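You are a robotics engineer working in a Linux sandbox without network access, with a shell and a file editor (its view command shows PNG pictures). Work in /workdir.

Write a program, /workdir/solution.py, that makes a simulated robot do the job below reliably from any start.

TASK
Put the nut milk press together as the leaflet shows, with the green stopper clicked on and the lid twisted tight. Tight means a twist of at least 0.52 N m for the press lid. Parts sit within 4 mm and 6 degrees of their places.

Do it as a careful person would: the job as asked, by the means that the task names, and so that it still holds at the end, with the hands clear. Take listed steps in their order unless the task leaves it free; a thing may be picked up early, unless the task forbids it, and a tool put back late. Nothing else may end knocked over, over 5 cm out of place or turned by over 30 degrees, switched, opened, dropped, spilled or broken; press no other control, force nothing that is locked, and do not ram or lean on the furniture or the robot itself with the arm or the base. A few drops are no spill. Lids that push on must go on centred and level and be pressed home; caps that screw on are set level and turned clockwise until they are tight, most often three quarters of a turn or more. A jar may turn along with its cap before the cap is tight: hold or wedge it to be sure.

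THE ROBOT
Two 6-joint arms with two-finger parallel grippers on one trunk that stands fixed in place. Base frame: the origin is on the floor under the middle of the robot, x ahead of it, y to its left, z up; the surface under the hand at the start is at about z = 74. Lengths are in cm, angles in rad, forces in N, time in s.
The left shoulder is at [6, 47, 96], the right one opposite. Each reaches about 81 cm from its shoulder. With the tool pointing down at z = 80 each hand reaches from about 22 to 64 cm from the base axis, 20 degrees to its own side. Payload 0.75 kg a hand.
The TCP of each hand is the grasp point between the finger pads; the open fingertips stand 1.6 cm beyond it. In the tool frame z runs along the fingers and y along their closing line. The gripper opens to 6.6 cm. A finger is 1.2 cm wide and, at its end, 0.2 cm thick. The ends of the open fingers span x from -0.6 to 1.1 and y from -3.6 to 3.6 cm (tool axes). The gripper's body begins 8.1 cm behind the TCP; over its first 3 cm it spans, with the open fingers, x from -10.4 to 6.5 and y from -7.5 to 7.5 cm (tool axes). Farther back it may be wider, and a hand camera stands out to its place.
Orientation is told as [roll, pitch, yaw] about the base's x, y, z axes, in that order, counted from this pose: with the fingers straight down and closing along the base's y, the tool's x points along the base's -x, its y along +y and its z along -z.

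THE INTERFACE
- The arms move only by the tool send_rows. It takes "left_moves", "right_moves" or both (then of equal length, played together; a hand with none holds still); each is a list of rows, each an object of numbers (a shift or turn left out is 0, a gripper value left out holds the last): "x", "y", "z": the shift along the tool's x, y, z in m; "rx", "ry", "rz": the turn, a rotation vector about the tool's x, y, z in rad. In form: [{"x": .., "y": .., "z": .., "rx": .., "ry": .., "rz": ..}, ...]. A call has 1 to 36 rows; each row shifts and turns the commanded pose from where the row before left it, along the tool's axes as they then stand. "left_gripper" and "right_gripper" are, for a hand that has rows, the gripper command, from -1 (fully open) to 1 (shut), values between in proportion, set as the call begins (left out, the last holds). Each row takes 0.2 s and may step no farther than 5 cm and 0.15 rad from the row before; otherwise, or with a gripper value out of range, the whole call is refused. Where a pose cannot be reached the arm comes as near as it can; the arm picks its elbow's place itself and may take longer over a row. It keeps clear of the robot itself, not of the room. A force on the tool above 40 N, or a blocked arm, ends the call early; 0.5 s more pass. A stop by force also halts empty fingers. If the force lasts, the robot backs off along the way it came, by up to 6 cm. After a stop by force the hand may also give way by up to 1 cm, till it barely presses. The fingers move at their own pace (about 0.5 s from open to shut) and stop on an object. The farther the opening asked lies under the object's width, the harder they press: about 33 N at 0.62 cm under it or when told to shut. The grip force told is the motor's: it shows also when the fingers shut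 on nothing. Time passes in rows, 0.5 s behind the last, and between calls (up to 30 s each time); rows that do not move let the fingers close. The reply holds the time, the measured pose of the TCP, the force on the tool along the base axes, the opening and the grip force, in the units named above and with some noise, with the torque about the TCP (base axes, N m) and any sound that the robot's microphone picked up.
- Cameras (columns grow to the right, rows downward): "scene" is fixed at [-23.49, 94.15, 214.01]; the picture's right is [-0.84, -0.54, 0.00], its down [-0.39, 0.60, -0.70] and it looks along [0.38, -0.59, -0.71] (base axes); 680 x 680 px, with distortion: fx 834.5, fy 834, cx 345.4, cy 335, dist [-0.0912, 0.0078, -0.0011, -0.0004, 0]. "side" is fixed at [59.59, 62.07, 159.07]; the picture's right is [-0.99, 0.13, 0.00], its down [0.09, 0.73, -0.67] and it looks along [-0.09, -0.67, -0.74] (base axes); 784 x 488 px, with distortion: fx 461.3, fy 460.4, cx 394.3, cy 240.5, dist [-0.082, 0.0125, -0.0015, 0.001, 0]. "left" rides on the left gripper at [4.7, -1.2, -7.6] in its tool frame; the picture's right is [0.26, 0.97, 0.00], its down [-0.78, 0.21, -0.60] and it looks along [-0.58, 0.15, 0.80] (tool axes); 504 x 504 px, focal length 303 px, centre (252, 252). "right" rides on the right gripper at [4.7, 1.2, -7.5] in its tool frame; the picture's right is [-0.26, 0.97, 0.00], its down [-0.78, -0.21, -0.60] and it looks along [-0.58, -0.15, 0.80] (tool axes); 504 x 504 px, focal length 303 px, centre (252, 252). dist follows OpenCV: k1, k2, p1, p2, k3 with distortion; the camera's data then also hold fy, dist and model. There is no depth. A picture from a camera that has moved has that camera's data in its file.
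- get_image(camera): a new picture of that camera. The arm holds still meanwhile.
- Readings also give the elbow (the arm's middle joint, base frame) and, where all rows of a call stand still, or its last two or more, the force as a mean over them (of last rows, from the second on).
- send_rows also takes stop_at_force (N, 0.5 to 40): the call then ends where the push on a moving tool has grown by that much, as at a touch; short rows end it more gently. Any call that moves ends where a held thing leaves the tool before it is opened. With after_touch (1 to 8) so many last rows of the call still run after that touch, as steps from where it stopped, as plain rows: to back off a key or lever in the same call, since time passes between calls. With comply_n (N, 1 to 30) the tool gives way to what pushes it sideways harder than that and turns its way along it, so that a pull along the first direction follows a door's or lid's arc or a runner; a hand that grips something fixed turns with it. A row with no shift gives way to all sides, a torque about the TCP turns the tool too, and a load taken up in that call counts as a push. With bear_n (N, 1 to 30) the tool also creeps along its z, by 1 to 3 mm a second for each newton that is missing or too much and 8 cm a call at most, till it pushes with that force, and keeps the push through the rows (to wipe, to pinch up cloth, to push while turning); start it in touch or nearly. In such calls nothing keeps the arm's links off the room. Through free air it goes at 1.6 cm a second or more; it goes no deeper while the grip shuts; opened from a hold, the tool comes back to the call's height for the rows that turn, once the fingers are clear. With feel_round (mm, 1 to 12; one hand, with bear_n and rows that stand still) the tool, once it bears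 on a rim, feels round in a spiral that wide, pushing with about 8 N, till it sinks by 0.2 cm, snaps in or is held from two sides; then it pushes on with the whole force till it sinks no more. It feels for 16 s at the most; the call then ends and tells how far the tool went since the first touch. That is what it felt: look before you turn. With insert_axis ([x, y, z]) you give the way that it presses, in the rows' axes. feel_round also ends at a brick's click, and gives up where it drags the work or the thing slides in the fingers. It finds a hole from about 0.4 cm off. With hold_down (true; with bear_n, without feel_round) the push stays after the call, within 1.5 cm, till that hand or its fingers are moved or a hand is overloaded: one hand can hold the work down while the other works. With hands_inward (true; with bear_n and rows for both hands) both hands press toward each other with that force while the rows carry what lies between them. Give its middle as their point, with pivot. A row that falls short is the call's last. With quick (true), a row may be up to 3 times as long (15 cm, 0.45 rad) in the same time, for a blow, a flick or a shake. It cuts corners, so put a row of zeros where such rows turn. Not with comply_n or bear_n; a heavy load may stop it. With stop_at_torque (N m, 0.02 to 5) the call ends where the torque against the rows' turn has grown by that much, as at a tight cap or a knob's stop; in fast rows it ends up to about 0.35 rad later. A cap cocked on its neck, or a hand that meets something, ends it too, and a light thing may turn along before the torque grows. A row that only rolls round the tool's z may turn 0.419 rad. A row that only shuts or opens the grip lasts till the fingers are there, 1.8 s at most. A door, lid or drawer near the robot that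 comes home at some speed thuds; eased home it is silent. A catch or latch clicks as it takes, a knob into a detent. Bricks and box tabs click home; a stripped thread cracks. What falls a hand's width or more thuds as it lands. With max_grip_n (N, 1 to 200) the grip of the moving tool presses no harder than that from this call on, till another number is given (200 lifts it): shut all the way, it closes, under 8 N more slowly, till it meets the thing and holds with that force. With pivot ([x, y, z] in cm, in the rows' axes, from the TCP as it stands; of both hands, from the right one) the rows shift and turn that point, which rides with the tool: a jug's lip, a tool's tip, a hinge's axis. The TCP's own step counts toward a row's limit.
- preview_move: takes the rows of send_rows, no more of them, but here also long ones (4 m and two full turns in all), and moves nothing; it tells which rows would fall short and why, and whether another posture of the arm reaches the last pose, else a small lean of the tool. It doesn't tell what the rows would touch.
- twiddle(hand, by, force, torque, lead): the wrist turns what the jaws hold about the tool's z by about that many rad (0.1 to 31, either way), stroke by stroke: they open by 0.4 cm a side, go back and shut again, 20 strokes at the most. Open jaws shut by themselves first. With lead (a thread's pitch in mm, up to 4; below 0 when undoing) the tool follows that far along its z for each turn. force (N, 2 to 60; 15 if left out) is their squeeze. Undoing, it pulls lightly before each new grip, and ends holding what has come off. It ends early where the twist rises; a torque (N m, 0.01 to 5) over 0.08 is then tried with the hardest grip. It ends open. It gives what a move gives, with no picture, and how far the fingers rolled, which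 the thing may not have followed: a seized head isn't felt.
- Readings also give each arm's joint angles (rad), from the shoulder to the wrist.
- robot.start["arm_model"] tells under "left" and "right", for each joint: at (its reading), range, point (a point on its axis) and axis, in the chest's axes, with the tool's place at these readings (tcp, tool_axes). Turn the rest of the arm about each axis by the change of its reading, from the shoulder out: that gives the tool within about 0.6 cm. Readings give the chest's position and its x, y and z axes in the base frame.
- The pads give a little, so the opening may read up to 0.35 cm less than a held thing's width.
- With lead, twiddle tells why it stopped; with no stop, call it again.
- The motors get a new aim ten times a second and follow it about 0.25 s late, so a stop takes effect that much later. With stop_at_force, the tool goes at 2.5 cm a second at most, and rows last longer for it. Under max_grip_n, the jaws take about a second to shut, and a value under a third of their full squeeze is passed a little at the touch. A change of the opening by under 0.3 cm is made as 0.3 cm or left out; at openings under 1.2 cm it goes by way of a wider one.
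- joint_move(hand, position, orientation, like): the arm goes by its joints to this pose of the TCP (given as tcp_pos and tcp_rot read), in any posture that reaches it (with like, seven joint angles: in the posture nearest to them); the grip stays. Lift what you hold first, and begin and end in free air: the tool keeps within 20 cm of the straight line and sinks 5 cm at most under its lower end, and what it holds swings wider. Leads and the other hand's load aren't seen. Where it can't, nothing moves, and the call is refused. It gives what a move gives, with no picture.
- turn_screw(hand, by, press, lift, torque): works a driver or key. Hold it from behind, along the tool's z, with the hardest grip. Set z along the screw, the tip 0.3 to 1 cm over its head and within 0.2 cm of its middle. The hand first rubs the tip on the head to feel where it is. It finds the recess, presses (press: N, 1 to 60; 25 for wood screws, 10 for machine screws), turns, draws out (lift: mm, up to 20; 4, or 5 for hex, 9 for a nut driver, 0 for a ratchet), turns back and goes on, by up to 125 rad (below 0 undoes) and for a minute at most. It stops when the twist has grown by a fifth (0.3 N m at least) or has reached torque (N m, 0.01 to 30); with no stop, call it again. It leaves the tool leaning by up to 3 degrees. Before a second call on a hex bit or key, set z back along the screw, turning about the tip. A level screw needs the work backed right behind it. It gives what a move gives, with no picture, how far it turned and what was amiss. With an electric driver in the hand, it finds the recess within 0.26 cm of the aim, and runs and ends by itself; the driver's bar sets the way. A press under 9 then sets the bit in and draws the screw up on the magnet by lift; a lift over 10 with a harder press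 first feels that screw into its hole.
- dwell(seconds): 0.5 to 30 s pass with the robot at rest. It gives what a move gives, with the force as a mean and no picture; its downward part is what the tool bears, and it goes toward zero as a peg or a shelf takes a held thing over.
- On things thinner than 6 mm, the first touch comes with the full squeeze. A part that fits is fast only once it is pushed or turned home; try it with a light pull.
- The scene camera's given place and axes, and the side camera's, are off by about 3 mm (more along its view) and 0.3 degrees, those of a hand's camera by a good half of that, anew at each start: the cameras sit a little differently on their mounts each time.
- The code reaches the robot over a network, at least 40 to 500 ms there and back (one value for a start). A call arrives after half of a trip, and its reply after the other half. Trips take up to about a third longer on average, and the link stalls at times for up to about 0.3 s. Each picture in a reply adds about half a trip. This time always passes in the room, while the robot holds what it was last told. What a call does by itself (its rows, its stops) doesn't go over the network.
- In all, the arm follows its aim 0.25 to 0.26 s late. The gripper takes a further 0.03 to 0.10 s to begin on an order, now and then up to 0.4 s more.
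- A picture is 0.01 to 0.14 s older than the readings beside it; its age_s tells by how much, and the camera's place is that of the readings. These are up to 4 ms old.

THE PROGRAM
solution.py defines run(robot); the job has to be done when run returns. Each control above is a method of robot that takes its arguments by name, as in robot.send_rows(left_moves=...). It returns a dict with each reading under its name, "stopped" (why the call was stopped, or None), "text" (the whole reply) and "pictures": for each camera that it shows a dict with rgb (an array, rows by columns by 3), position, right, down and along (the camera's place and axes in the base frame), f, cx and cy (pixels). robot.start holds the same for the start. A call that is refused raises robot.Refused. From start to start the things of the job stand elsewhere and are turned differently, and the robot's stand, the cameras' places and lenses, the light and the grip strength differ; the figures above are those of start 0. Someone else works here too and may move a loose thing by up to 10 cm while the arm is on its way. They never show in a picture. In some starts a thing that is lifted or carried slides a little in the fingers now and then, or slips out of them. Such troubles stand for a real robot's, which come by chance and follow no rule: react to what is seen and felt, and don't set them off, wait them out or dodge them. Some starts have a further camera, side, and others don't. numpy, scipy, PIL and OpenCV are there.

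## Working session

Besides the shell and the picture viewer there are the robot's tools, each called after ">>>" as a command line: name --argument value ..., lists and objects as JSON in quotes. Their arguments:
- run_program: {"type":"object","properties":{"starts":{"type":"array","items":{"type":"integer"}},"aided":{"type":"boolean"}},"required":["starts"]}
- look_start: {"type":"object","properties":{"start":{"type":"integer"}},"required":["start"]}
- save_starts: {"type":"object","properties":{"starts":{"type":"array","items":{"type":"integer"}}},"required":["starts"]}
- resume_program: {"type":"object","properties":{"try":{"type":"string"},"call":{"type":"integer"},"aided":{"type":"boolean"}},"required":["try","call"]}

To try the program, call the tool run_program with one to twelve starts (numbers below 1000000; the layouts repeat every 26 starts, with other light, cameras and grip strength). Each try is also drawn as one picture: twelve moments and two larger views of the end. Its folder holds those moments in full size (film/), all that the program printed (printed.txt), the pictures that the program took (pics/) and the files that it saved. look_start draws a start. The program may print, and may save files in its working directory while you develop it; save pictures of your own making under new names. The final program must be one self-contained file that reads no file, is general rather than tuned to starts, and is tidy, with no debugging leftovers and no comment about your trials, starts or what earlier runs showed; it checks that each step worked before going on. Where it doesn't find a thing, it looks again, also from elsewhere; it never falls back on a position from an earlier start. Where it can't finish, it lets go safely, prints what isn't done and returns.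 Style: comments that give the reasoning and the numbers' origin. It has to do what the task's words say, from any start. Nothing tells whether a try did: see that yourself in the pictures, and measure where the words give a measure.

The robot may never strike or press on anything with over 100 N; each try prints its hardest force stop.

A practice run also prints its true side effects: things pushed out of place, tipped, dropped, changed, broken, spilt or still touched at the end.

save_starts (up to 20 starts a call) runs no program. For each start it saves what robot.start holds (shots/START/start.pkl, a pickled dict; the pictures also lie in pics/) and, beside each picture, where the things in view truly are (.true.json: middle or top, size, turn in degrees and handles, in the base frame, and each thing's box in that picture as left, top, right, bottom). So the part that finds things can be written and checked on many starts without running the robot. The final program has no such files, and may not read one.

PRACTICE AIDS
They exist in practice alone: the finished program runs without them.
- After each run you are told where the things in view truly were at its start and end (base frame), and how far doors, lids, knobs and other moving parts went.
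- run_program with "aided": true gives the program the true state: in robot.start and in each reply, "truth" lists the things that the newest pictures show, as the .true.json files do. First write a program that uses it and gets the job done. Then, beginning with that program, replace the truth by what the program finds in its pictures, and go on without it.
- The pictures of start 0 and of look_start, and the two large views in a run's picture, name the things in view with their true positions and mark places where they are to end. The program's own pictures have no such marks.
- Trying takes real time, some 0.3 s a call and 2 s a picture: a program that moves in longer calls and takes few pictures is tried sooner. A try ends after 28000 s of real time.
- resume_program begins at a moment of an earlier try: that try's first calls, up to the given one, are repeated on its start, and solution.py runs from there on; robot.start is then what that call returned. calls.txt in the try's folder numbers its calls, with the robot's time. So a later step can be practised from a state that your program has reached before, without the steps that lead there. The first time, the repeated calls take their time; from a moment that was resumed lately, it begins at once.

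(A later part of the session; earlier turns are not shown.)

```bash
cd /workdir && cat src/50_search.py src/55_parts.py src/58_planning.py
```

```text
# ---------------------------------------------------------------------------
# Finding things whose place is not known
# ---------------------------------------------------------------------------

TABLE_AREA = np.array([[22.0, -75.0], [80.0, 75.0]])     # as far as the hands reach
MAP_CELL = 0.5


def grid(low, high, step):
    return np.stack(np.meshgrid(*(np.arange(a, b + 1e-6, step) for a, b in zip(low, high)),
                                indexing="ij"), axis=-1)


def floor_height(world, spots):
    """Height of what a thing stands on at these spots: a tray's floor or the table."""
    spots = np.asarray(spots, float)
    height = np.full(spots.shape[:-1], TABLE_Z)
    for name in world.anchors.keys() & FIXTURES[1:]:
        frame = world.frame(name)
        inside = np.all(abs((spots - frame[:2, 3]) @ frame[:2, :2]) < TRAY[0].bounds()[1, :2], axis=-1)
        height = np.where(inside, frame[2, 3] + TRAY_FLOOR, height)
    return height


def standing(spots, heights, yaws):
    """Upright poses for every combination of spot and yaw."""
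    frames = np.tile(np.eye(4), (len(spots), len(yaws), 1, 1))
    frames[..., :3, :3] = [rot_z(yaw) for yaw in yaws]
    frames[..., :3, 3] = np.c_[spots, np.broadcast_to(heights, len(spots))][:, None]
    return frames.reshape(-1, 4, 4)


def tones_from_above(world, view, height):
    """The picture's tones laid onto a level plane, less their median; 0 where unseen."""
    spots = grid(*TABLE_AREA, MAP_CELL)
    points = apply(inverse(world.camera(view)), np.dstack([spots, np.full(spots.shape[:2], height)]))
    seen, laid = view.shows(points), view.sample(view.tones, view.pixels(points))
    return spots, (laid - (np.median(laid[seen], axis=0) if seen.any() else 0)) * seen[..., None]


def rough_scores(world, views, name, frames, blur_cm, shapes=None):
    """How well the thing's edges match at each of many poses that lie close together."""
    body = shapes or SHAPES[name], frames[len(frames) // 2]
    bodies = [other for key, other in world.bodies().items() if key != name] + [body]
    matched, total = np.zeros(len(frames)), np.zeros(len(frames))
    for view in views:
        camera = world.camera(view)
        outline = Outline(view, camera, body, bodies, 3.0 if name == "stopper" else 6.0)
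        if len(outline) >= 5:
            blur = np.clip(blur_cm * view.focal[0] / norm(outline.to_camera[:3, 3]), 1.0, 5.0)
            scores = outline.rough_scores(inverse(camera) @ frames, blur, 48)
            matched, total = matched + scores[0], total + scores[1]
    return matched / (total + 8)


def try_guess(world, views, name, frame, spread):
    """Fit a thing from a guessed pose: the support that it gets, and the belief after it."""
    trial = world.fork()
    trial.put(name, frame, spread)
    trial.fit(views, [name])
    return trial.supports(views, [name]).get(name, 0.0), trial


def guess_base(world, view):
    """The motor is the only large red thing; its plate then gives the turn."""
    spots, laid = tones_from_above(world, view, TABLE_Z + 7)
    redness = cv2.blur(laid[..., 1] / 2 - laid[..., 2] / 1.2, (17, 17))
    spot = spots[np.unravel_index(redness.argmax(), redness.shape)]
    # The plate looks the same from behind; its lettered front faces the robot.
    frames = standing(grid(spot - 4, spot + 4, 0.5).reshape(-1, 2), TABLE_Z, np.arange(-150, -29, 4) * DEG)
    return frames[rough_scores(world, [view], "base", frames, 0.4).argmax()]


def guess_tray(world, view, name):
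    """The blue rectangle on that side of the base."""
    spots, laid = tones_from_above(world, view, TABLE_Z + TRAY_FLOOR)
    blueness = np.clip(-laid[..., 1], 0, 0.25)
    side = (spots[..., 1] > world.frame("base")[1, 3]) == name.startswith("left")
    best = -np.inf, None
    for yaw in np.arange(-180, 0, 2) * DEG:
        beyond = (abs(grid((-22, -22), (22, 22), MAP_CELL) @ rot_z(yaw)[:2, :2])
                  - TRAY[0].bounds()[1, :2]).max(axis=-1)
        stencil = np.select([beyond < 0, beyond < 2], [1.0, -1.0], 0.0)
        score = cv2.filter2D(blueness, -1, stencil, borderType=cv2.BORDER_CONSTANT) * side
        if score.max() > best[0]:
            best = score.max(), (spots[np.unravel_index(score.argmax(), score.shape)], yaw)
    spot, yaw = best[1]
    frames = standing(grid(spot - 3, spot + 3, 0.3).reshape(-1, 2), TABLE_Z, yaw + np.arange(-8, 9) * DEG)
    return frames[rough_scores(world, [view], name, frames, 0.3).argmax()]


def align_view(world, view):
    """Work out where a camera truly is from the known things that it shows."""
    trial = world.fork()
    names = list(world.anchors)
    trial.fit([view], names, trial.scan([view], names))
    good = [name for name, share in trial.supports([view], names).items() if share > SEEN]
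    if good:
        world.fit([view], good, trial.mean, reaches=(4.0, 2.5))
        world.mask(view)


def find_fixtures(world, views):
    """Find the base and the trays, and with them the errors of all cameras."""
    for view in views:
        if world.anchors:
            align_view(world, view)
        for name in FIXTURES:
            if name not in world.anchors and (name == "base" or "base" in world.anchors):
                guess = guess_base(world, view) if name == "base" else guess_tray(world, view, name)
                share, trial = try_guess(world, [view], name, guess, sigmas(3.0, 0.03, 0.05, 5.0))
                if share > SEEN:
                    world.adopt(trial)


def radius_of(name):
    return max(shape.profile[:, 0].max() for shape in SHAPES[name] if isinstance(shape, Lathe))


def candidates(world, views, name, low, high, count=3):
    """The likeliest upright poses of a part within a rectangle of the table."""
    round_shapes = [shape for shape in SHAPES[name] if isinstance(shape, Lathe) and not shape.centre.any()]
    step, frames, scores = (0.3 if name == "stopper" else 0.5), [], []
    # The outline changes with the place, so it is worked out anew every 12 cm or so.
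    cells = np.ceil((high - low) / 12)
    for corner in itertools.product(*map(range, cells.astype(int))):
        start = low + (high - low) * corner / cells
        spots = grid(start, start + (high - low) / cells, step).reshape(-1, 2)
        spots = spots[np.argsort(norm(spots - spots.mean(axis=0), axis=1))]
        spots = np.roll(spots, len(spots) // 2, axis=0)
        frames.append(standing(spots, floor_height(world, spots), [0.0]))
        scores.append(rough_scores(world, views, name, frames[-1], 0.6 * step, round_shapes))
    frames, scores = np.vstack(frames), np.concatenate(scores)
    for other in world.anchors.keys() - {name, *FIXTURES[1:]}:
        if world.anchors[other][0] is None:
            apart = norm(frames[:, :2, 3] - world.frame(other)[:2, 3], axis=1)
            scores[apart < radius_of(name) + radius_of(other) - 2.0] = 0
    for _ in range(count):
        frame = frames[scores.argmax()]
        scores[norm(frames[:, :2, 3] - frame[:2, 3], axis=1) < 1.5] = 0
        # A round part shows no turn; it is taken to lie square on the nearer tray.
        tray = min(FIXTURES[1:], key=lambda key: norm(world.frame(key)[:3, 3] - frame[:3, 3]))
        turns = {"bowl": np.arange(-180, 181, 4), "cage": np.arange(-90, 91, 3)}.get(name, np.zeros(1))
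        nearby = standing(grid(frame[:2, 3] - 0.6, frame[:2, 3] + 0.6, 0.2).reshape(-1, 2), frame[2, 3],
                          yaw_of(world.frame(tray)) + turns * DEG)
        yield nearby[rough_scores(world, views, name, nearby, 0.2).argmax()]


def find_part(world, views, name, areas):
    """The best fit of a part that stands in one of these areas: (support, belief)."""
    spread = sigmas(0.5, 0.03, 0.1, 5.0 if name in ("bowl", "cage") else 0.1)
    return max((try_guess(world, views, name, frame, spread)
                for low, high in areas for frame in candidates(world, views, name, low, high)),
               key=lambda result: result[0])
# ---------------------------------------------------------------------------
# The leaflet: which part goes where, in order, and how each is held
# ---------------------------------------------------------------------------

# parent, seat  the part's origin when it is home, in the axes of what carries it
# clear, mouth  heights over the seat at which it is free of everything, and at
#               which the close fit begins
# drop          height over the seat at which the fingers run out of room
# rim, height   where the fingertips meet the part (rim 0: across its middle)
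# width         the opening that is read when they hold it there
# keyed         whether its turn about the upright matters
Part = collections.namedtuple("Part", "parent seat clear mouth drop rim height width keyed")
PARTS = {
    "pulp cup": Part("base", (-10.4, 0, 1.42), 0.4, 0.4, 0.0, 0.0, 6.0, 5.6, False),
    "milk cup": Part("base", (10.4, 0, 1.42), 0.4, 0.4, 0.0, 0.0, 6.0, 5.6, False),
    "bowl": Part("base", (0, 0, 10.03), 3.2, 3.2, 0.0, 5.365, 5.7, 0.3, True),
    "stopper": Part("bowl", (8.9, 0, 1.75), 0.85, 0.85, 0.0, 0.0, 1.3, 1.6, False),
    "cage": Part("bowl", (0, 0, 0.48), 6.5, 6.5, 2.0, 4.865, 5.7, 0.35, True),
    "strainer": Part("bowl", (0, 0, 0.48), 6.5, 2.7, 1.0, 4.6, 6.25, 0.93, False),
    "auger": Part("base", (0, 0, 10.83), 6.2, 2.4, 0.0, 0.0, 6.7, 1.55, False),
    "lid": Part("bowl", (0, 0, 6.1), 2.3, 0.9, 0.0, 0.0, 5.0, 5.8, False),
    "pusher": Part("lid", (0, 0, 3.0), 3.8, 3.8, 0.0, 0.0, 5.6, 2.2, False),
}
PAD = np.array([0.35, 0.0, 1.1])     # middle of a fingertip's last centimetre, in the tool's axes
WIDE_OPEN = 6.6
HOVER = 2.0                          # room under a carried part, for the arm's sag


class Trouble(Exception):
    """A step did not work out; the message says how."""


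def upright(frame):
    return pose(frame[:3, 3], rot_z(yaw_of(frame)))


def seat_of(world, name):
    part = PARTS[name]
    return upright(world.frame(part.parent) @ pose(part.seat))


def top_of(name):
    return max(shape.bounds()[1, 2] for shape in SHAPES[name])


def gape_for(name):
    """An opening that leaves 8 mm on either side of the part, if the gripper has that much."""
    return min(WIDE_OPEN, PARTS[name].width + 1.6)


def grasp_pose(name, frame, heading, lean, side):
    """The tool's pose on a part that has this pose; side picks one of the two rim spots."""
    part, axes = PARTS[name], leaning(heading - yaw_of(frame), lean)
    return frame @ pose(side * part.rim * axes[:, 1] + part.height * UP - axes @ PAD, axes)
# ---------------------------------------------------------------------------
# Planning: room round the gripper, ways, grasps and viewpoints
# ---------------------------------------------------------------------------

LEANS = np.arange(10, 61, 5) * DEG
SWINGS = np.arange(-60, 61, 15) * DEG     # headings, counted from the arm's own bearing


@functools.lru_cache(maxsize=256)
def skin(shape):
    """Points all over a shape, dense enough to test it against parts of this size."""
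    if isinstance(shape, Hull):
        pairs = np.array(list(itertools.combinations(shape.corners[:8], 2)))
        return np.unique(np.vstack([shape.corners, pairs.mean(axis=1)]).round(2), axis=0)
    corners = np.vstack([shape.profile, shape.start + shape.step / 2])
    return np.unique([rot_z(angle) @ [radius, 0, height] + shape.centre for radius, height in corners
                      for angle in np.arange(12) * math.pi / 6], axis=0)


class Room:
    """What one hand has to keep clear of, with all that it carries."""

    def __init__(self, world, hand, opening, ignore=()):
        self.points = np.vstack([skin(shape) for shape in fingers(round(opening, 1)) + GRIPPER_BODY])
        load = world.held_by(hand)
        if load and load not in ignore:
            in_hand = inverse(world.tool(hand)) @ world.frame(load)
            self.points = np.vstack([self.points] + [apply(in_hand, skin(shape)) for shape in SHAPES[load]])
        self.things = [(SHAPES[name], inverse(world.frame(name)), 0.0)
                       for name in world.anchors if name != load and name not in ignore]
        other = OTHER[hand]
        if other not in ignore:     # its shape is known only roughly, hence the margin
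            self.things.append((fingers(world.openings[other]) + GRIPPER_BODY, inverse(world.tool(other)), 1.5))
            self.things.append(([ARM_LINK], inverse(world.arms[other].links(world.joints[other])[1]), 1.5))

    def clearance(self, tool):
        points = apply(tool, self.points)
        least = min(5.0, points[:, 2].min() - TABLE_Z)
        for shapes, to_thing, margin in self.things:
            local = apply(to_thing, points)
            low, high = local.min(axis=0), local.max(axis=0)
            for shape in shapes:
                middle, radius = enclosing_ball(shape)
                if norm(np.clip(middle, low, high) - middle) < radius + least + margin:
                    least = min(least, shape.distance(local).min() - margin)
        return least


def strain(world, hand, tool):
    """How awkward a pose is for the arm: 0 if easy, infinite if out of its range.

    A nearly straight elbow or wrist is close to a singularity, where small
    corrections of the tool take large turns of the joints.
    """
    arm = world.arms[hand]
    if arm.stretch(tool) > arm.upper + arm.fore:
        return np.inf
    joints = world.joints_for(hand, tool)
    slack = arm.upper + arm.fore - arm.stretch(arm.forward(joints))
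    spare = np.minimum(joints - arm.limits[:, 0], arm.limits[:, 1] - joints).min()
    if slack < 1.5 or spare < 4 * DEG or joints[4] < 12 * DEG or abs(joints[3]) > 110 * DEG:
        return np.inf
    return 0.15 * max(0, 5 - slack) ** 2 + max(0, 2 - joints[4] / (14 * DEG)) + max(0, 1 - spare / (10 * DEG))


def grasp_cost(world, hand, room, tool, lift):
    """The cost of working at this pose and straight above it."""
    cost = strain(world, hand, tool) + strain(world, hand, shifted(tool, lift * UP))
    if cost == np.inf:
        return cost
    gap = min(room.clearance(tool), room.clearance(shifted(tool, 0.6 * lift * UP)))
    return cost / 2 + 4 * max(0, 1.2 - gap) ** 2 if gap > 0.1 else np.inf


def grasp_costs(world, hand, name, frame, lift, alone=True):
    """{(lean, side): {heading: cost}} of all ways for this hand to hold a part at this pose."""
    # Parts that nest are no obstacles to each other's fingertips: drop sees to those.
    nest = [other for other in world.anchors if other in PARTS
            and norm(world.frame(other)[:2, 3] - frame[:2, 3]) < 2]
    room = Room(world, hand, gape_for(name), [name, *nest, OTHER[hand] if alone else None])
    bearing = round(world.arms[hand].bearing(frame[:3, 3]) / (15 * DEG)) * 15 * DEG
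    result = collections.defaultdict(dict)
    for lean, side, swing in itertools.product(LEANS, (1, -1) if PARTS[name].rim else (1,), SWINGS):
        cost = grasp_cost(world, hand, room, grasp_pose(name, frame, bearing + swing, lean, side), lift)
        if cost < np.inf:
            # The more the hand leans, the less its camera sees of what lies below.
            result[lean, side][bearing + swing] = cost + (lean / (42 * DEG)) ** 4 + lean + 0.5 * swing ** 2
    return result


Carry = collections.namedtuple("Carry", "cost hand heading lean side goal")


def plan_carry(world, hand, name, start, goal, lift, keyed):
    """The easiest grasp with which one hand takes a part from start to goal."""
    takes = grasp_costs(world, hand, name, start, 4.0)
    gives = grasp_costs(world, hand, name, goal, lift) if takes else {}
    best = Carry(np.inf, hand, 0.0, 0.0, 1, goal)
    for key in takes.keys() & gives.keys():
        for (taken, first), (given, second) in itertools.product(takes[key].items(), gives[key].items()):
            turn = wrap(yaw_of(start) + given - taken - yaw_of(goal))
            if first + second < best.cost and not (keyed and abs(turn) > 7.6 * DEG):
                best = Carry(first + second, hand, taken, *key, goal if keyed else goal @ pose(rotation=rot_z(turn)))
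    return best


def relay_spot(world, name):
    """A free place on the table that both hands reach with ease."""
    base = world.frame("base")
    wanted = np.array([base[0, 3] - 18, base[1, 3] / 3])
    spots = grid(wanted - [4, 14], wanted + [4, 14], 2.0).reshape(-1, 2)
    points = np.vstack([skin(shape) for shape in SHAPES[name]])

    def merit(frame):
        gap = min(shape.distance(apply(inverse(world.frame(other)) @ frame, points)).min()
                  for other in world.anchors if other != name for shape in SHAPES[other])
        return 10 * min(gap, 3.0) - norm(frame[:2, 3] - wanted)

    return max(standing(spots, TABLE_Z, [yaw_of(base)]), key=merit)


def plan_delivery(world, name, hands):
    """The next carry toward a part's seat, and whether it is the last.

    The press stands at the edge of both arms' reach. If the hand that can take
    the part cannot also seat it with ease, it sets it down for the other one.
    """
    part, start, seat = PARTS[name], world.frame(name), seat_of(world, name)
    spot, lift = relay_spot(world, name), part.clear + HOVER
    options = []
    for hand in hands:
        direct = plan_carry(world, hand, name, start, seat, lift, part.keyed)
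        options.append((direct.cost, direct, True))
    if min(option[0] for option in options) > 4:
        onward = min(plan_carry(world, hand, name, spot, seat, lift, part.keyed).cost for hand in hands)
        for hand in HANDS:
            first = plan_carry(world, hand, name, start, spot, 3.0, part.keyed)
            options.append((first.cost + onward + 2, first, False))
    cost, carry, last = min(options, key=lambda option: option[0])
    if cost == np.inf:
        raise Trouble(f"no hand can get at the {name}")
    return carry, last


def viewpoint(world, hand, target, distance):
    """A pose from which this hand's camera shows a point just beyond its fingertips."""
    room, mount = Room(world, hand, WIDE_OPEN), world.mounts[hand]
    best = np.inf, None
    for extra, lean, swing in itertools.product((0, 4, 8, 14, 22), LEANS[:7:2], SWINGS[2:-2]):
        axes = leaning(world.arms[hand].bearing(target) + swing, lean)
        tool = pose(target - axes @ apply(mount, (distance + extra) * unit(np.array([0, -0.25, 1]))), axes)
        cost = extra / 6 + abs(swing) + 2 * abs(lean - 30 * DEG)
        if cost < best[0]:
            cost += strain(world, hand, tool) + 2 * (5 - room.clearance(tool))
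            best = min(best, (cost, tool), key=lambda option: option[0])
    if best[1] is None:
        raise Trouble(f"the {hand} hand has nowhere to look from")
    return best[1]


def eased(count):
    """Shares of a way that start and end gently."""
    share = np.arange(1, count + 1) / count
    return share - 0.6 * np.sin(2 * math.pi * share) / (2 * math.pi)


def straight(arm, start, end, pace):
    """Joint readings along the tool's straight way, about pace cm to a row."""
    origin = arm.forward(start)
    change = difference(arm.forward(end), origin)
    count = math.ceil(max(norm(change[:3]), 25 * norm(change[3:]), 0.01) / pace)
    return [arm.joints(nudged(origin, share * change)) for share in eased(count)]


def route(world, hand, start, end, ignore=()):
    """The lowest way up, across and down that keeps 2.5 cm from everything.

    Across, the joints turn evenly, which keeps the arm within its reach and off
    its singularities. Near the ends the way may be as tight as they are.
    """
    arm = world.arms[hand]
    room = Room(world, hand, world.openings[hand], ignore)
    ends = [arm.forward(joints) for joints in (start, end)]
    true_ends = [world.tool(hand, joints=joints) for joints in (start, end)]
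    tight = [room.clearance(tool) - 0.4 for tool in true_ends]
    best = -np.inf, None
    for level in min(tool[2, 3] for tool in ends) + np.arange(0, 34, 3):
        over = [arm.joints(shifted(tool, max(0, level - tool[2, 3]) * UP)) for tool in ends]
        count = math.ceil(max(norm(ends[0][:3, 3] - ends[1][:3, 3]) / 3, abs(over[1] - over[0]).max() / 0.1, 2))
        path = ((straight(arm, start, over[0], 2.0) if level > ends[0][2, 3] else [])
                + [over[0] + share * (over[1] - over[0]) for share in eased(count)]
                + (straight(arm, over[1], end, 1.5) if level > ends[1][2, 3] else []))
        spare = np.inf
        for joints in path:
            tool = world.tool(hand, joints=joints)
            needed = min(2.5, *(gap + 0.3 * norm(tool[:2, 3] - at[:2, 3]) for gap, at in zip(tight, true_ends)))
            spare = min(spare, room.clearance(tool) - needed)
            if spare < best[0]:
                break
        if spare >= 0:
            return path
        best = max(best, (spare + 0.05, path), key=lambda option: option[0]) if spare > best[0] else best
    if best[0] < -1.5:
        raise Trouble(f"the {hand} arm has no free way")
    return best[1]
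```

```bash
cd /workdir && cat src/60_motion.py src/70_eyes.py
```

```text
# ---------------------------------------------------------------------------
# Moving soft, sticky joints to where they are wanted
# ---------------------------------------------------------------------------

# Measured on this arm: the joints' stiffness in N m/rad, and the turn within
# which a joint that reverses has taken up its friction again.
STIFFNESS = np.array([45.0, 400.0, 150.0, 35.0, 40.0, 9.0])
TAKE_UP = np.array([0.04, 0.2, 0.5, 0.3, 0.3, 0.3]) * DEG
TREMOR = sigmas(0.04, 0.06, 0.15, 0.15)     # by which equal moves differ; not worth correcting
FINE_STRIDE = 0.8                           # cm of command to a row; longer ones end less exactly
SAGGING = np.array([0.5, 1.0, 0.5, 0.5, 0.5, 0.5])     # state of friction of an arm left to itself


def lag(arm, joints, rising):
    """Reading minus command of each joint; rising is 1 after a turn up, 0 after one down.

    Measured in free air. The shoulder's sag and friction grow with the hand's lever.
    """
    points, _, tool = arm.chain(joints)
    lever = norm(((points[3] + tool[:3, 3]) / 2 - arm.shoulder)[:2])
    up = np.array([-0.14, 0.0161 * lever - 0.49, 0.0, -0.1, -0.2, -0.1])
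    down = np.array([0.14, 0.0519 * lever - 0.5, 1.0, 0.1, 0.3, 0.1])
    return DEG * (down + rising * (up - down))


class Drive:
    """Sends rows. They count from the last command, so that is kept track of here."""

    def __init__(self, robot, world):
        self.robot, self.world, self.reply = robot, world, robot.start
        self.command = {hand: read_pose(robot.start, hand) for hand in HANDS}
        self.aim = dict(world.joints)     # the readings that the command should bring about
        self.rising = {hand: np.full(6, 0.5) for hand in HANDS}
        self.wind_up = {hand: np.zeros(6) for hand in HANDS}
        self.sounds = []

    def send(self, hand, commands, stride=4.9, **options):
        """Step through these commanded poses; False if the robot ended the call early."""
        rows = []
        for command in commands:
            origin = self.command[hand]
            change = difference(command, origin)
            count = math.ceil(max(norm(change[:3]) / stride, norm(change[3:]) / 0.145, 0.5))
            for share in np.arange(1, count + 1) / count:
                step = inverse(self.command[hand]) @ nudged(origin, share * change)
                # The robot takes rows to 0.1 mm; rounding them here keeps the rest from adding up.
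                shift, turn = step[:3, 3].round(2), rotvec(step).round(3)
                rows.append(dict(zip(("x", "y", "z", "rx", "ry", "rz"), np.r_[shift / 100, turn].tolist())))
                self.command[hand] = self.command[hand] @ pose(shift, rot(turn))
        for batch in np.array_split(rows, math.ceil(len(rows) / 36)):
            self.reply = self.robot.send_rows(**{hand + "_moves": list(batch)}, **options)
            self.world.note(self.reply)
            self.sounds += [line for line in self.reply["text"].splitlines() if line.startswith("heard")]
            if self.reply["stopped"] or "out of reach" in self.reply["text"]:
                self.start_afresh(hand)
                return False
        return True

    def start_afresh(self, hand):
        """After a call that ended by itself, the robot holds the arm where it is."""
        arm, joints = self.world.arms[hand], self.world.joints[hand]
        self.aim[hand], self.rising[hand], self.wind_up[hand] = joints, SAGGING, np.zeros(6)
        self.command[hand] = arm.forward(joints - lag(arm, joints, SAGGING))

    def follow(self, hand, path, down=0.0, twist=0.0, **options):
        """Bring the readings along a path, bearing down (N) and twisting clockwise (N m)."""
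        arm, commands = self.world.arms[hand], []
        for joints in path:
            wind_up = -(0.01 * down * arm.jacobian(joints)[2] + twist * arm.jacobian(joints)[5]) / STIFFNESS
            turn = joints + wind_up - self.aim[hand] - self.wind_up[hand]
            self.aim[hand], self.wind_up[hand] = joints, wind_up
            self.rising[hand] = np.clip(self.rising[hand] + turn / TAKE_UP, 0, 1)
            commands.append(arm.forward(joints - lag(arm, joints, self.rising[hand]) + wind_up))
        return self.send(hand, commands, **options)

    def line_to(self, hand, tool, pace):
        return straight(self.world.arms[hand], self.aim[hand], self.world.joints_for(hand, tool), pace)

    def learn(self, hand):
        """After a move in free air, book what it missed by, so that the next makes up for it."""
        arm, joints = self.world.arms[hand], self.world.joints[hand]
        miss = difference(arm.forward(joints), arm.forward(self.aim[hand]))
        self.command[hand] = nudged(self.command[hand], miss - np.clip(miss / 2, -TREMOR, TREMOR))
        # Only the waist's friction matters sideways, so only it is reversed for a correction.
        self.aim[hand] = np.r_[joints[0], self.aim[hand][1:]]

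    def cruise(self, hand, path, **options):
        if not self.follow(hand, path, **options):
            raise Trouble(f"the {hand} arm's move ended early ({self.reply['stopped'] or 'out of reach'})")
        self.learn(hand)

    def rise(self, hand, height):
        """Go straight up."""
        self.cruise(hand, self.line_to(hand, shifted(self.world.tool(hand), height * UP), 1.0))

    def travel(self, hand, tool):
        """Go anywhere, over whatever is in the way."""
        self.cruise(hand, route(self.world, hand, self.aim[hand], self.world.joints_for(hand, tool)))

    def settle(self, hand, tool, point=PAD, within=0.1):
        """Come down to a pose till a point in the tool's axes is plumb over its place.

        Small steps drown in the joints' friction, but a whole descent repeats
        well; so each correction starts again from a centimetre higher.
        """
        arm = self.world.arms[hand]
        for leniency in (1.0, 1.0, 1.2, 1.4, 1.7, 2.0):
            start, end = self.aim[hand], self.world.joints_for(hand, tool)
            path = [start]
            if arm.forward(start)[2, 3] < arm.forward(end)[2, 3] + 0.7:
                path += straight(arm, start, arm.joints(shifted(arm.forward(end), UP)), 0.6)
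            self.cruise(hand, path[1:] + straight(arm, path[-1], end, 0.35), stride=FINE_STRIDE)
            miss = (apply(self.world.tool(hand), point) - apply(tool, point)) / leniency
            if norm(miss[:2]) < within and abs(miss[2]) < 0.3:
                break

    def lower(self, hand, tool):
        """Go slowly down to a pose, perhaps into touch; tells how far above it the tool stayed."""
        self.follow(hand, self.line_to(hand, tool, 0.3), stride=FINE_STRIDE)
        return self.world.tool(hand)[2, 3] - tool[2, 3]

    def grip(self, hand, opening):
        """Set the opening; 0 shuts with full force."""
        value = float(np.clip(1 - 2 * opening / WIDE_OPEN, -1, 1))
        self.send(hand, [self.command[hand]], **{hand + "_gripper": value})

    def bear_down(self, hand, newtons):
        self.follow(hand, [self.aim[hand]], down=newtons, stride=0.4)

    def feel_home(self, hand, newtons):
        """Let the robot feel round for the hole below and then press straight down."""
        self.send(hand, [self.command[hand]] * 2, bear_n=newtons, feel_round=4,
                  insert_axis=(-UP @ self.world.tool(hand)[:3, :3]).tolist())
        self.start_afresh(hand)
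# ---------------------------------------------------------------------------
# Looking: keeping the belief true to what the cameras show
# ---------------------------------------------------------------------------

GLIMPSED = 0.28     # support that will do for a thing whose place is all but known


def around(spot, reach):
    return np.maximum(spot[:2] - reach, TABLE_AREA[0]), np.minimum(spot[:2] + reach, TABLE_AREA[1])


class Eyes:
    def __init__(self, robot, world):
        self.robot, self.world = robot, world

    def look(self, *cameras):
        views = [View(name, self.robot.get_image(camera=name)["pictures"][name]) for name in cameras]
        for view in views:
            if view.name in HANDS:     # the joints creep on a little after a move
                self.world.note_pose(view.name, view.told @ inverse(self.world.mounts[view.name]))
        for view in views:
            self.world.mask(view)
        return views

    def measure(self, views, name, spread, mishaps=()):
        """Measure a thing that may have shifted by about spread; tells how well it was seen.

        Each mishap is a (rise, spread) by which it may have shifted instead; that
        is believed only where it fits clearly better. All else nearby is fitted
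        along with the thing, which tells where the cameras are.
        """
        world = self.world
        others = [other for other in world.anchors if other != name
                  and norm(world.frame(other)[:2, 3] - world.frame(name)[:2, 3]) < 24]
        scene = world.fork()
        scene.fit(views, others, reaches=(7.0, 3.0))
        options = []
        for handicap, (rise, width) in [(0.0, (0.0, spread)), *((0.12, mishap) for mishap in mishaps)]:
            prior, trial = world.fork(), scene.fork()
            for belief in (prior, trial):
                belief.loosen(name, width, rise)
            trial.fit(views, [name], trial.scan(views, [name]), reaches=(5.0, 3.0))
            share = trial.supports(views, [name]).get(name, 0.0)
            options.append((share - handicap, share, prior, trial))
            if share > 0.7:
                break
        merit, share, prior, trial = max(options, key=lambda option: option[0])
        good = [key for key, value in trial.supports(views, others).items() if value > GLIMPSED]
        if merit > GLIMPSED:
            world.adopt(prior)
            world.fit(views, [name, *good], trial.mean, reaches=(2.5,))
        else:
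            world.fit(views, good)
        return merit

    def search(self, views, name, areas, least=SEEN):
        """Look for a part anywhere in these areas; tells whether it was found."""
        share, trial = find_part(self.world, views, name, areas)
        if share > least:
            self.world.adopt(trial)
        return share > least

    def review(self, views, names):
        """Follow up any of these loose parts that no longer shows where it stood."""
        for name, share in self.world.supports(views, names).items():
            if share < SEEN:
                self.search(views, name, [around(self.world.frame(name)[:3, 3], 12)], max(SEEN, share) + 0.1)
```

```bash
cd /workdir && cat src/75_hands.py src/80_job.py
```

```text
# ---------------------------------------------------------------------------
# Handling: taking parts, carrying them and letting them go
# ---------------------------------------------------------------------------

SLID = [(-0.4, sigmas(0.5, 0.6, 9.0, 5.0))]     # how a part may have slid in the fingers


def stand_off(tool):
    """A pose from which the hand's camera shows all of what the fingers have at this one."""
    return shifted(tool, 6 * UP - 7 * np.cross(tool[:3, 1], UP))


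def above(name, tool, gap):
    """The grasp raised till the fingertips clear the part's top by about gap."""
    return shifted(tool, (top_of(name) - PARTS[name].height + 0.7 + gap) * UP)


class Hands:
    def __init__(self, world, drive, eyes):
        self.world, self.drive, self.eyes = world, drive, eyes

    def rest(self, hand):
        """Draw back to the hand's own side, where it hides nothing from the cameras."""
        shoulder = self.world.arms[hand].shoulder
        heading = -math.copysign(25 * DEG, shoulder[1])
        tool = pose(shoulder + rot_z(heading) @ [25, 0, 4], leaning(heading, 20 * DEG))
        if norm((tool - self.world.tool(hand))[:3, 3]) > 3:
            self.drive.travel(hand, tool)

    def rest_both(self):
        for hand in sorted(HANDS, key=lambda key: -abs(self.world.tool(key)[1, 3])):
            self.rest(hand)

    def watch(self, hand, target, distance):
        """Point an empty hand's camera at a spot."""
        tool = viewpoint(self.world, hand, target, distance)
        if norm(difference(tool, self.world.tool(hand)) * [1, 1, 1, 20, 20, 20]) > 2.5:
            self.drive.travel(hand, tool)
        if self.world.openings[hand] < WIDE_OPEN - 0.3:
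            self.drive.grip(hand, WIDE_OPEN)

    def go(self, hand, tool):
        """Travel with the right of way: the other hand draws back if it is near the path."""
        world = self.world
        path = route(world, hand, self.drive.aim[hand], world.joints_for(hand, tool), [OTHER[hand]])
        other_arm = Room(world, hand, world.openings[hand], world.anchors.keys() - {world.held_by(hand)})
        if min(other_arm.clearance(world.tool(hand, joints=joints)) for joints in path) < 2:
            self.rest(OTHER[hand])
        self.drive.cruise(hand, path)

    def holds(self, name, hand):
        width = PARTS[name].width
        return width - min(0.45, width / 2) < self.world.openings[hand] < width + 0.45

    def close_on(self, name, hand, tool):
        """Come down over a part and shut the fingers on it."""
        self.drive.settle(hand, above(name, tool, 0.5), within=0.15)
        self.drive.settle(hand, tool, within=0.25)
        self.drive.grip(hand, 0)
        if not self.holds(name, hand):
            raise Trouble(f"the fingers missed the {name}")

    def still_there(self, name, hand):
        """Make sure of a part's place; tells whether it is still about where it was."""
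        world, before, keyed = self.world, self.world.frame(name), PARTS[name].keyed
        views = self.eyes.look(hand)
        if self.eyes.measure(views, name, sigmas(0.25, 0.03, 0.1, 2.0 * keyed)) < SEEN:
            views += self.eyes.look(*world.fixed_cameras)
            if not (self.eyes.search(views, name, [around(before[:3, 3], 12)])
                    or world.supports(views, [name]).get(name, 0) > GLIMPSED):
                raise Trouble(f"the {name} is not where it was")
        return norm(difference(world.frame(name), before) * [1, 1, 1, 8, 8, 8 * keyed]) < 1.5

    def take(self, name, carry):
        """Pick a part up; False if it turns out to have been moved."""
        world, hand = self.world, carry.hand

        def grasp():
            return grasp_pose(name, world.frame(name), carry.heading, carry.lean, carry.side)

        self.go(hand, stand_off(grasp()))
        if not self.still_there(name, hand):
            return False
        self.drive.grip(hand, gape_for(name))
        self.go(hand, above(name, grasp(), 1.8))
        if not self.still_there(name, hand):
            return False
        self.close_on(name, hand, grasp())
        world.hand_over(name, hand)
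        self.drive.rise(hand, 3.0)
        self.eyes.measure(self.eyes.look(hand), name, sigmas(0.15, 0.15, 2.5, 1.5), SLID)
        return True

    def check_hold(self, name, cameras, spread):
        """See how a part sits in the fingers by now."""
        hand = self.world.anchors[name][0]
        if not self.holds(name, hand) or self.eyes.measure(self.eyes.look(*cameras), name, spread, SLID) < GLIMPSED:
            raise Trouble(f"the {name} is not in the hand as it should be")

    def tool_for(self, name, frame, height=0.0):
        """The tool's pose that puts the part in its fingers this high over a pose."""
        in_hand = inverse(self.world.frame(name)) @ self.world.tool(self.world.anchors[name][0])
        return shifted(frame, height * UP) @ in_hand

    def hover(self, name, frame, height, within):
        hand = self.world.anchors[name][0]
        foot = (inverse(self.world.tool(hand)) @ self.world.frame(name))[:3, 3]
        self.drive.settle(hand, self.tool_for(name, frame, height), foot, within)

    def release(self, name, hand):
        """Open just enough, as there is little room round a rim, and draw the fingers up."""
        self.world.hand_over(name, None)
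        self.drive.grip(hand, max(1.3, min(WIDE_OPEN, PARTS[name].width + 1.0)))
        self.drive.rise(hand, top_of(name) - PARTS[name].height + 2.5)

    def let_go(self, name, hand):
        """Release a part and back off to where the camera shows it."""
        tool = self.world.tool(hand)
        self.release(name, hand)
        self.go(hand, stand_off(tool))
        self.drive.grip(hand, WIDE_OPEN)

    def set_down(self, name, hand, spot):
        self.go(hand, self.tool_for(name, spot, 3.0))
        self.eyes.measure(self.eyes.look(hand), name, sigmas(0.2, 0.2, 2.0, 1.0), SLID)
        self.hover(name, spot, 0.8, 0.4)
        self.drive.lower(hand, self.tool_for(name, spot))
        self.let_go(name, hand)
        self.world.put(name, spot, sigmas(0.3, 0.03, 0.1, 2.0 * PARTS[name].keyed))
# ---------------------------------------------------------------------------
# The job
# ---------------------------------------------------------------------------

# Bold shapes first: a place that one of them takes is not offered to the faint ones.
SEARCH_ORDER = ("strainer", "cage", "pulp cup", "stopper", "pusher", "auger", "milk cup", "bowl", "lid")
ATTEMPTS = 5
TIGHT = 0.8     # N m: the 0.52 asked for, 0.1 of thread friction and 0.15 of error in the reading


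class Job:
    def __init__(self, robot):
        self.robot, self.world = robot, World(robot.start)
        self.drive, self.eyes = Drive(robot, self.world), Eyes(robot, self.world)
        self.hands = Hands(self.world, self.drive, self.eyes)
        self.done = []

    # -- looking round ------------------------------------------------------

    def survey(self):
        world = self.world
        self.hands.rest_both()
        fixed, own = self.eyes.look(*world.fixed_cameras), self.eyes.look(*HANDS)
        world.fit(own, [], reaches=(22.0, 12.0, 6.0, 3.0))     # the fingers show how the cameras sit
        for _ in range(2):
            find_fixtures(world, fixed + own)
        if world.anchors.keys() != set(FIXTURES):
            raise Trouble("the base and its trays are not in sight")
        for hand in HANDS:
            self.hands.watch(hand, world.frame(hand + " tray")[:3, 3], 36)
        own = self.eyes.look(*HANDS)
        for view in own:
            align_view(world, view)
        trays = [around(world.frame(name)[:3, 3], 15) for name in FIXTURES[1:]]
        for name in SEARCH_ORDER:
            self.eyes.search(fixed + own, name, trays)

    def locate(self, name):
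        """Look for a part where it was last, and then over the whole table from several places."""
        world = self.world
        spots = [world.frame(other)[:3, 3] + [x, 0, 0] for x in (0, -17) for other in FIXTURES[::-1]]
        if name in world.anchors:
            last, seat = world.frame(name), seat_of(world, name)
            if norm((last - seat)[:2, 3]) < 3:
                for hand in HANDS:
                    self.hands.watch(hand, seat[:3, 3] + top_of(name) * UP, 22)
                if self.inspect(name, pose(seat[:3, 3], upright(last)[:3, :3])):
                    return
            spots.insert(0, np.r_[last[:2, 3], TABLE_Z])
            del world.anchors[name]
        for spot in spots:
            hand = "left" if spot[1] > 0 else "right"
            self.hands.rest(OTHER[hand])
            self.hands.watch(hand, spot, 36)
            views = self.eyes.look(hand, *world.fixed_cameras)
            align_view(world, views[0])
            if self.eyes.search(views, name, [around(spot, 18)]):
                return
        raise Trouble(f"the {name} is nowhere to be seen")

    def inspect(self, name, seat):
        """Measure a part that should be in its seat but may be stuck above it; False if unseen."""
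        world, part = self.world, PARTS[name]
        for other in self.done[2:]:     # the bowl has 2 mm of play, and all in it goes along
            world.loosen(other, sigmas(0.08, 0.02, 0.1, 0.5))
        world.put(name, seat, sigmas(0.05, 0.05, 0.3, 0.1))
        stuck = [(rise, sigmas(0.5, 0.6, 7.0, 4.0 * part.keyed)) for rise in np.arange(0.3, part.clear + 1, 1.5)]
        views = self.eyes.look(*HANDS)
        return self.eyes.measure(views, name, sigmas(0.15, 0.2, 1.5, 2.0 * part.keyed), stuck) > GLIMPSED

    def is_seated(self, name):
        """Within the 4 mm and 6 degrees asked for, less what the cameras may be off by."""
        miss = difference(self.world.frame(name), seat_of(self.world, name))
        turn = norm(miss[3:]) if PARTS[name].keyed and name != "cage" else tilt_of(self.world.frame(name))
        return norm(miss[:2]) < 0.3 and abs(miss[2]) < 0.35 and turn < 4.5 * DEG

    # -- setting a part in --------------------------------------------------

    def fetch(self, name):
        """Get a part into a hand that can seat it; gives that carry."""
        for _ in range(ATTEMPTS):
            loose = [other for other in SEARCH_ORDER if other in self.world.anchors
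                     and self.world.frame(other)[2, 3] < TABLE_Z + 1]
            self.eyes.review(self.eyes.look(*self.world.fixed_cameras), loose)
            # The left hand is needed on the bowl while the stopper goes on.
            carry, last = plan_delivery(self.world, name, ("right",) if name == "stopper" else HANDS)
            if self.hands.take(name, carry):
                if last:
                    return carry
                self.hands.set_down(name, carry.hand, carry.goal)
        raise Trouble(f"the {name} is never where it was seen")

    def line_up(self, name, carry):
        """Bring a part over its seat, watched from two sides; gives the seat in the part's turn."""
        hands, part = self.hands, PARTS[name]

        def seat():
            found = seat_of(self.world, name)
            return found if part.keyed else pose(found[:3, 3], carry.goal[:3, :3])

        hands.go(carry.hand, hands.tool_for(name, seat(), part.clear + HOVER))
        hands.watch(OTHER[carry.hand], seat()[:3, 3] + (part.clear + 1) * UP, 22)
        hands.check_hold(name, HANDS, sigmas(0.2, 0.2, 2.0, 1.0))
        hands.hover(name, seat(), part.clear + 1.3, 0.4)
        hands.check_hold(name, HANDS, sigmas(0.05, 0.05, 0.5, 0.3))
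        return seat()

    def insert(self, name, carry):
        """Lower a part into its seat and let it go; if it catches, lift it and aim anew."""
        hands, hand, part = self.hands, carry.hand, PARTS[name]
        for _ in range(ATTEMPTS):
            seat = self.line_up(name, carry)
            hands.hover(name, seat, part.mouth + 0.45, 0.08)
            # Going down by stages keeps the force to a few newtons where the part catches.
            for height in (*np.arange(part.mouth - 0.6, part.drop + 0.3, -1.2), part.drop):
                short = self.drive.lower(hand, hands.tool_for(name, seat, height))
                if short > 0.25:
                    short = self.drive.lower(hand, hands.tool_for(name, seat, height - 0.3)) - 0.3
                if short > 0.35:
                    break
            # Once it is well into the fit, a part slides home better by itself.
            if height + short < max(part.mouth - 0.5, 0.3) or not hands.holds(name, hand):
                hands.let_go(name, hand)
                return seat
            self.drive.rise(hand, part.clear + HOVER - height)
        raise Trouble(f"the {name} does not go in")

    # -- the stopper --------------------------------------------------------

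    def hold_bowl(self, hand):
        """Pin the bowl down opposite the milk spout, where a push on the stopper would lift it."""
        world, bowl = self.world, self.world.frame("bowl")
        options = []
        for (lean, side), costs in grasp_costs(world, hand, "bowl", bowl, 3.5, alone=False).items():
            for heading, cost in costs.items():
                tool = grasp_pose("bowl", bowl, heading, lean, side)
                options.append((cost + apply(inverse(bowl) @ tool, PAD)[0], tool))
        if not options:
            raise Trouble("the bowl cannot be held")
        tool = min(options, key=lambda option: option[0])[1]
        self.drive.grip(hand, gape_for("bowl"))
        self.drive.travel(hand, above("bowl", tool, 1.8))
        self.hands.close_on("bowl", hand, tool)
        self.drive.bear_down(hand, 10)     # the stopper's lever is a third of this hand's

    def click_stopper(self, carry):
        """The stopper fits its peg to half a millimetre, so the last of the way is felt."""
        hands, drive, hand = self.hands, self.drive, carry.hand
        seat = self.line_up("stopper", carry)
        self.hold_bowl(OTHER[hand])
        self.world.loosen("bowl", sigmas(0.08, 0.03, 0.3, 1.0))
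        drive.sounds.clear()
        for _ in range(ATTEMPTS):
            hands.check_hold("stopper", HANDS, sigmas(0.05, 0.05, 1.0, 0.3))
            seat[:3, 3] = seat_of(self.world, "stopper")[:3, 3]
            hands.hover("stopper", seat, PARTS["stopper"].mouth + 0.4, 0.08)
            drive.lower(hand, hands.tool_for("stopper", seat, PARTS["stopper"].mouth))
            # A hard push shoots the stopper out of the fingers unless it is over the peg.
            for newtons in (3, 26, 30):
                drive.feel_home(hand, newtons)
                clicked = any("snap" in sound or "click" in sound for sound in drive.sounds)
                if clicked or self.world.frame("stopper")[2, 3] > seat[2, 3] + 0.35:
                    break
            if clicked:
                break
            drive.rise(hand, 2.0)
        else:
            raise Trouble("the stopper does not click on")
        hands.release("stopper", hand)
        drive.bear_down(OTHER[hand], 0)
        hands.release("bowl", OTHER[hand])
        for each in HANDS:
            hands.watch(each, seat[:3, 3], 18)
        return seat

    # -- the lid ------------------------------------------------------------

    def plan_strokes(self, lid):
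        """Hand, lean and range of headings for turning the lid.

        The last wrist joint gives only 0.55 N m. Leaning by 45 degrees or more
        shares the twist with the other joints, and so brings TIGHT within reach.
        """
        options = []
        for hand in HANDS:
            for (lean, _), costs in grasp_costs(self.world, hand, "lid", lid, 3.0).items():
                easy = [heading for heading, cost in costs.items() if cost < min(costs.values()) + 0.5]
                if lean > 44 * DEG and len(easy) > 1 and np.diff(easy).max() < 16 * DEG:
                    options.append((min(costs.values()) - 0.5 * len(easy), hand, lean, max(easy), min(easy)))
        if not options:
            raise Trouble("no hand can turn the lid")
        return min(options)[1:]

    def twist_lid(self):
        """Turn the lid clockwise stroke by stroke. The bowl's spouts wedge it in the base."""
        world, drive, lid = self.world, self.drive, upright(self.world.frame("lid"))
        hand, lean, first, last = self.plan_strokes(lid)

        def arc(start, end, step, height=0.0):
            return [world.joints_for(hand, shifted(grasp_pose("lid", lid, heading, lean, 1), height * UP))
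                    for heading in np.linspace(start, end, 1 + round(abs(end - start) / step))]

        def wind_up():
            """Lead the lid by a degree at a time; tells whether it is tight or still runs free."""
            twist = 0.0
            for count in range(15):
                across = world.tool(hand)[:3, 1]
                heading = math.atan2(-across[0], across[1]) - 1.2 * DEG
                drive.follow(hand, arc(heading, heading, 1) * 2, down=10, twist=twist)
                twist = max(0.0, drive.reply[hand + "_torque"][2])
                if twist > TIGHT or (count >= 2 and twist < 0.25):
                    break
            return twist > TIGHT, heading

        grasp = grasp_pose("lid", lid, first, lean, 1)
        self.hands.rest(OTHER[hand])
        self.hands.go(hand, above("lid", grasp, 1.8))
        for _ in range(3 + int(4 * math.pi / (first - last))):
            self.hands.close_on("lid", hand, grasp)
            tight, heading = wind_up()
            if not tight:
                drive.follow(hand, arc(heading, last, 1.5 * DEG), down=6, stop_at_torque=0.35)
            drive.follow(hand, [world.joints[hand]] * 2)
            if tight:
                return self.hands.let_go("lid", hand)
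            self.hands.release("lid", hand)
            self.hands.go(hand, above("lid", grasp, 1.8))
        raise Trouble("the lid does not get tight")

    # -- all in order -------------------------------------------------------

    def free_hands(self):
        """After a mishap: stand on the table what is still held, and let go of all else."""
        world, hands = self.world, self.hands
        for hand in sorted(HANDS, key=lambda key: world.held_by(key) is not None):
            name = world.held_by(hand)
            if name and hands.holds(name, hand):
                spot = relay_spot(world, name)
                hands.set_down(name, hand, pose(spot[:3, 3], upright(world.frame(name))[:3, :3]))
                continue
            if name:
                world.hand_over(name, None)
            self.drive.bear_down(hand, 0)
            self.drive.grip(hand, min(WIDE_OPEN, world.openings[hand] + 1.2))
            self.drive.rise(hand, 4.0)
            self.drive.grip(hand, WIDE_OPEN)

    def attempt(self, name):
        if not self.is_seated(name) or name == "stopper":
            carry = self.fetch(name)
            seat = self.click_stopper(carry) if name == "stopper" else self.insert(name, carry)
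            if not (self.inspect(name, seat) and self.is_seated(name)):
                raise Trouble(f"the {name} does not sit in its place")
        if name == "lid":
            self.twist_lid()
            seat = seat_of(self.world, name)
            for hand in HANDS:
                self.hands.watch(hand, seat[:3, 3] + 3 * UP, 22)
            if not (self.inspect(name, seat) and self.is_seated(name)):
                raise Trouble("the lid went on askew")

    def fit(self, name):
        for count in range(ATTEMPTS):
            try:
                if count:
                    self.free_hands()
                if count or name not in self.world.anchors:
                    self.locate(name)
                return self.attempt(name)
            except (Trouble, self.robot.Refused) as trouble:
                print(f"Fitting the {name}: {trouble}.")
        raise Trouble(f"the {name} could not be fitted")

    def run(self):
        if not self.world.anchors:
            self.survey()
        for name in PARTS:
            if name not in self.done:
                self.fit(name)
                self.done.append(name)
        self.hands.rest_both()


def run(robot):
    Job(robot).run()
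```

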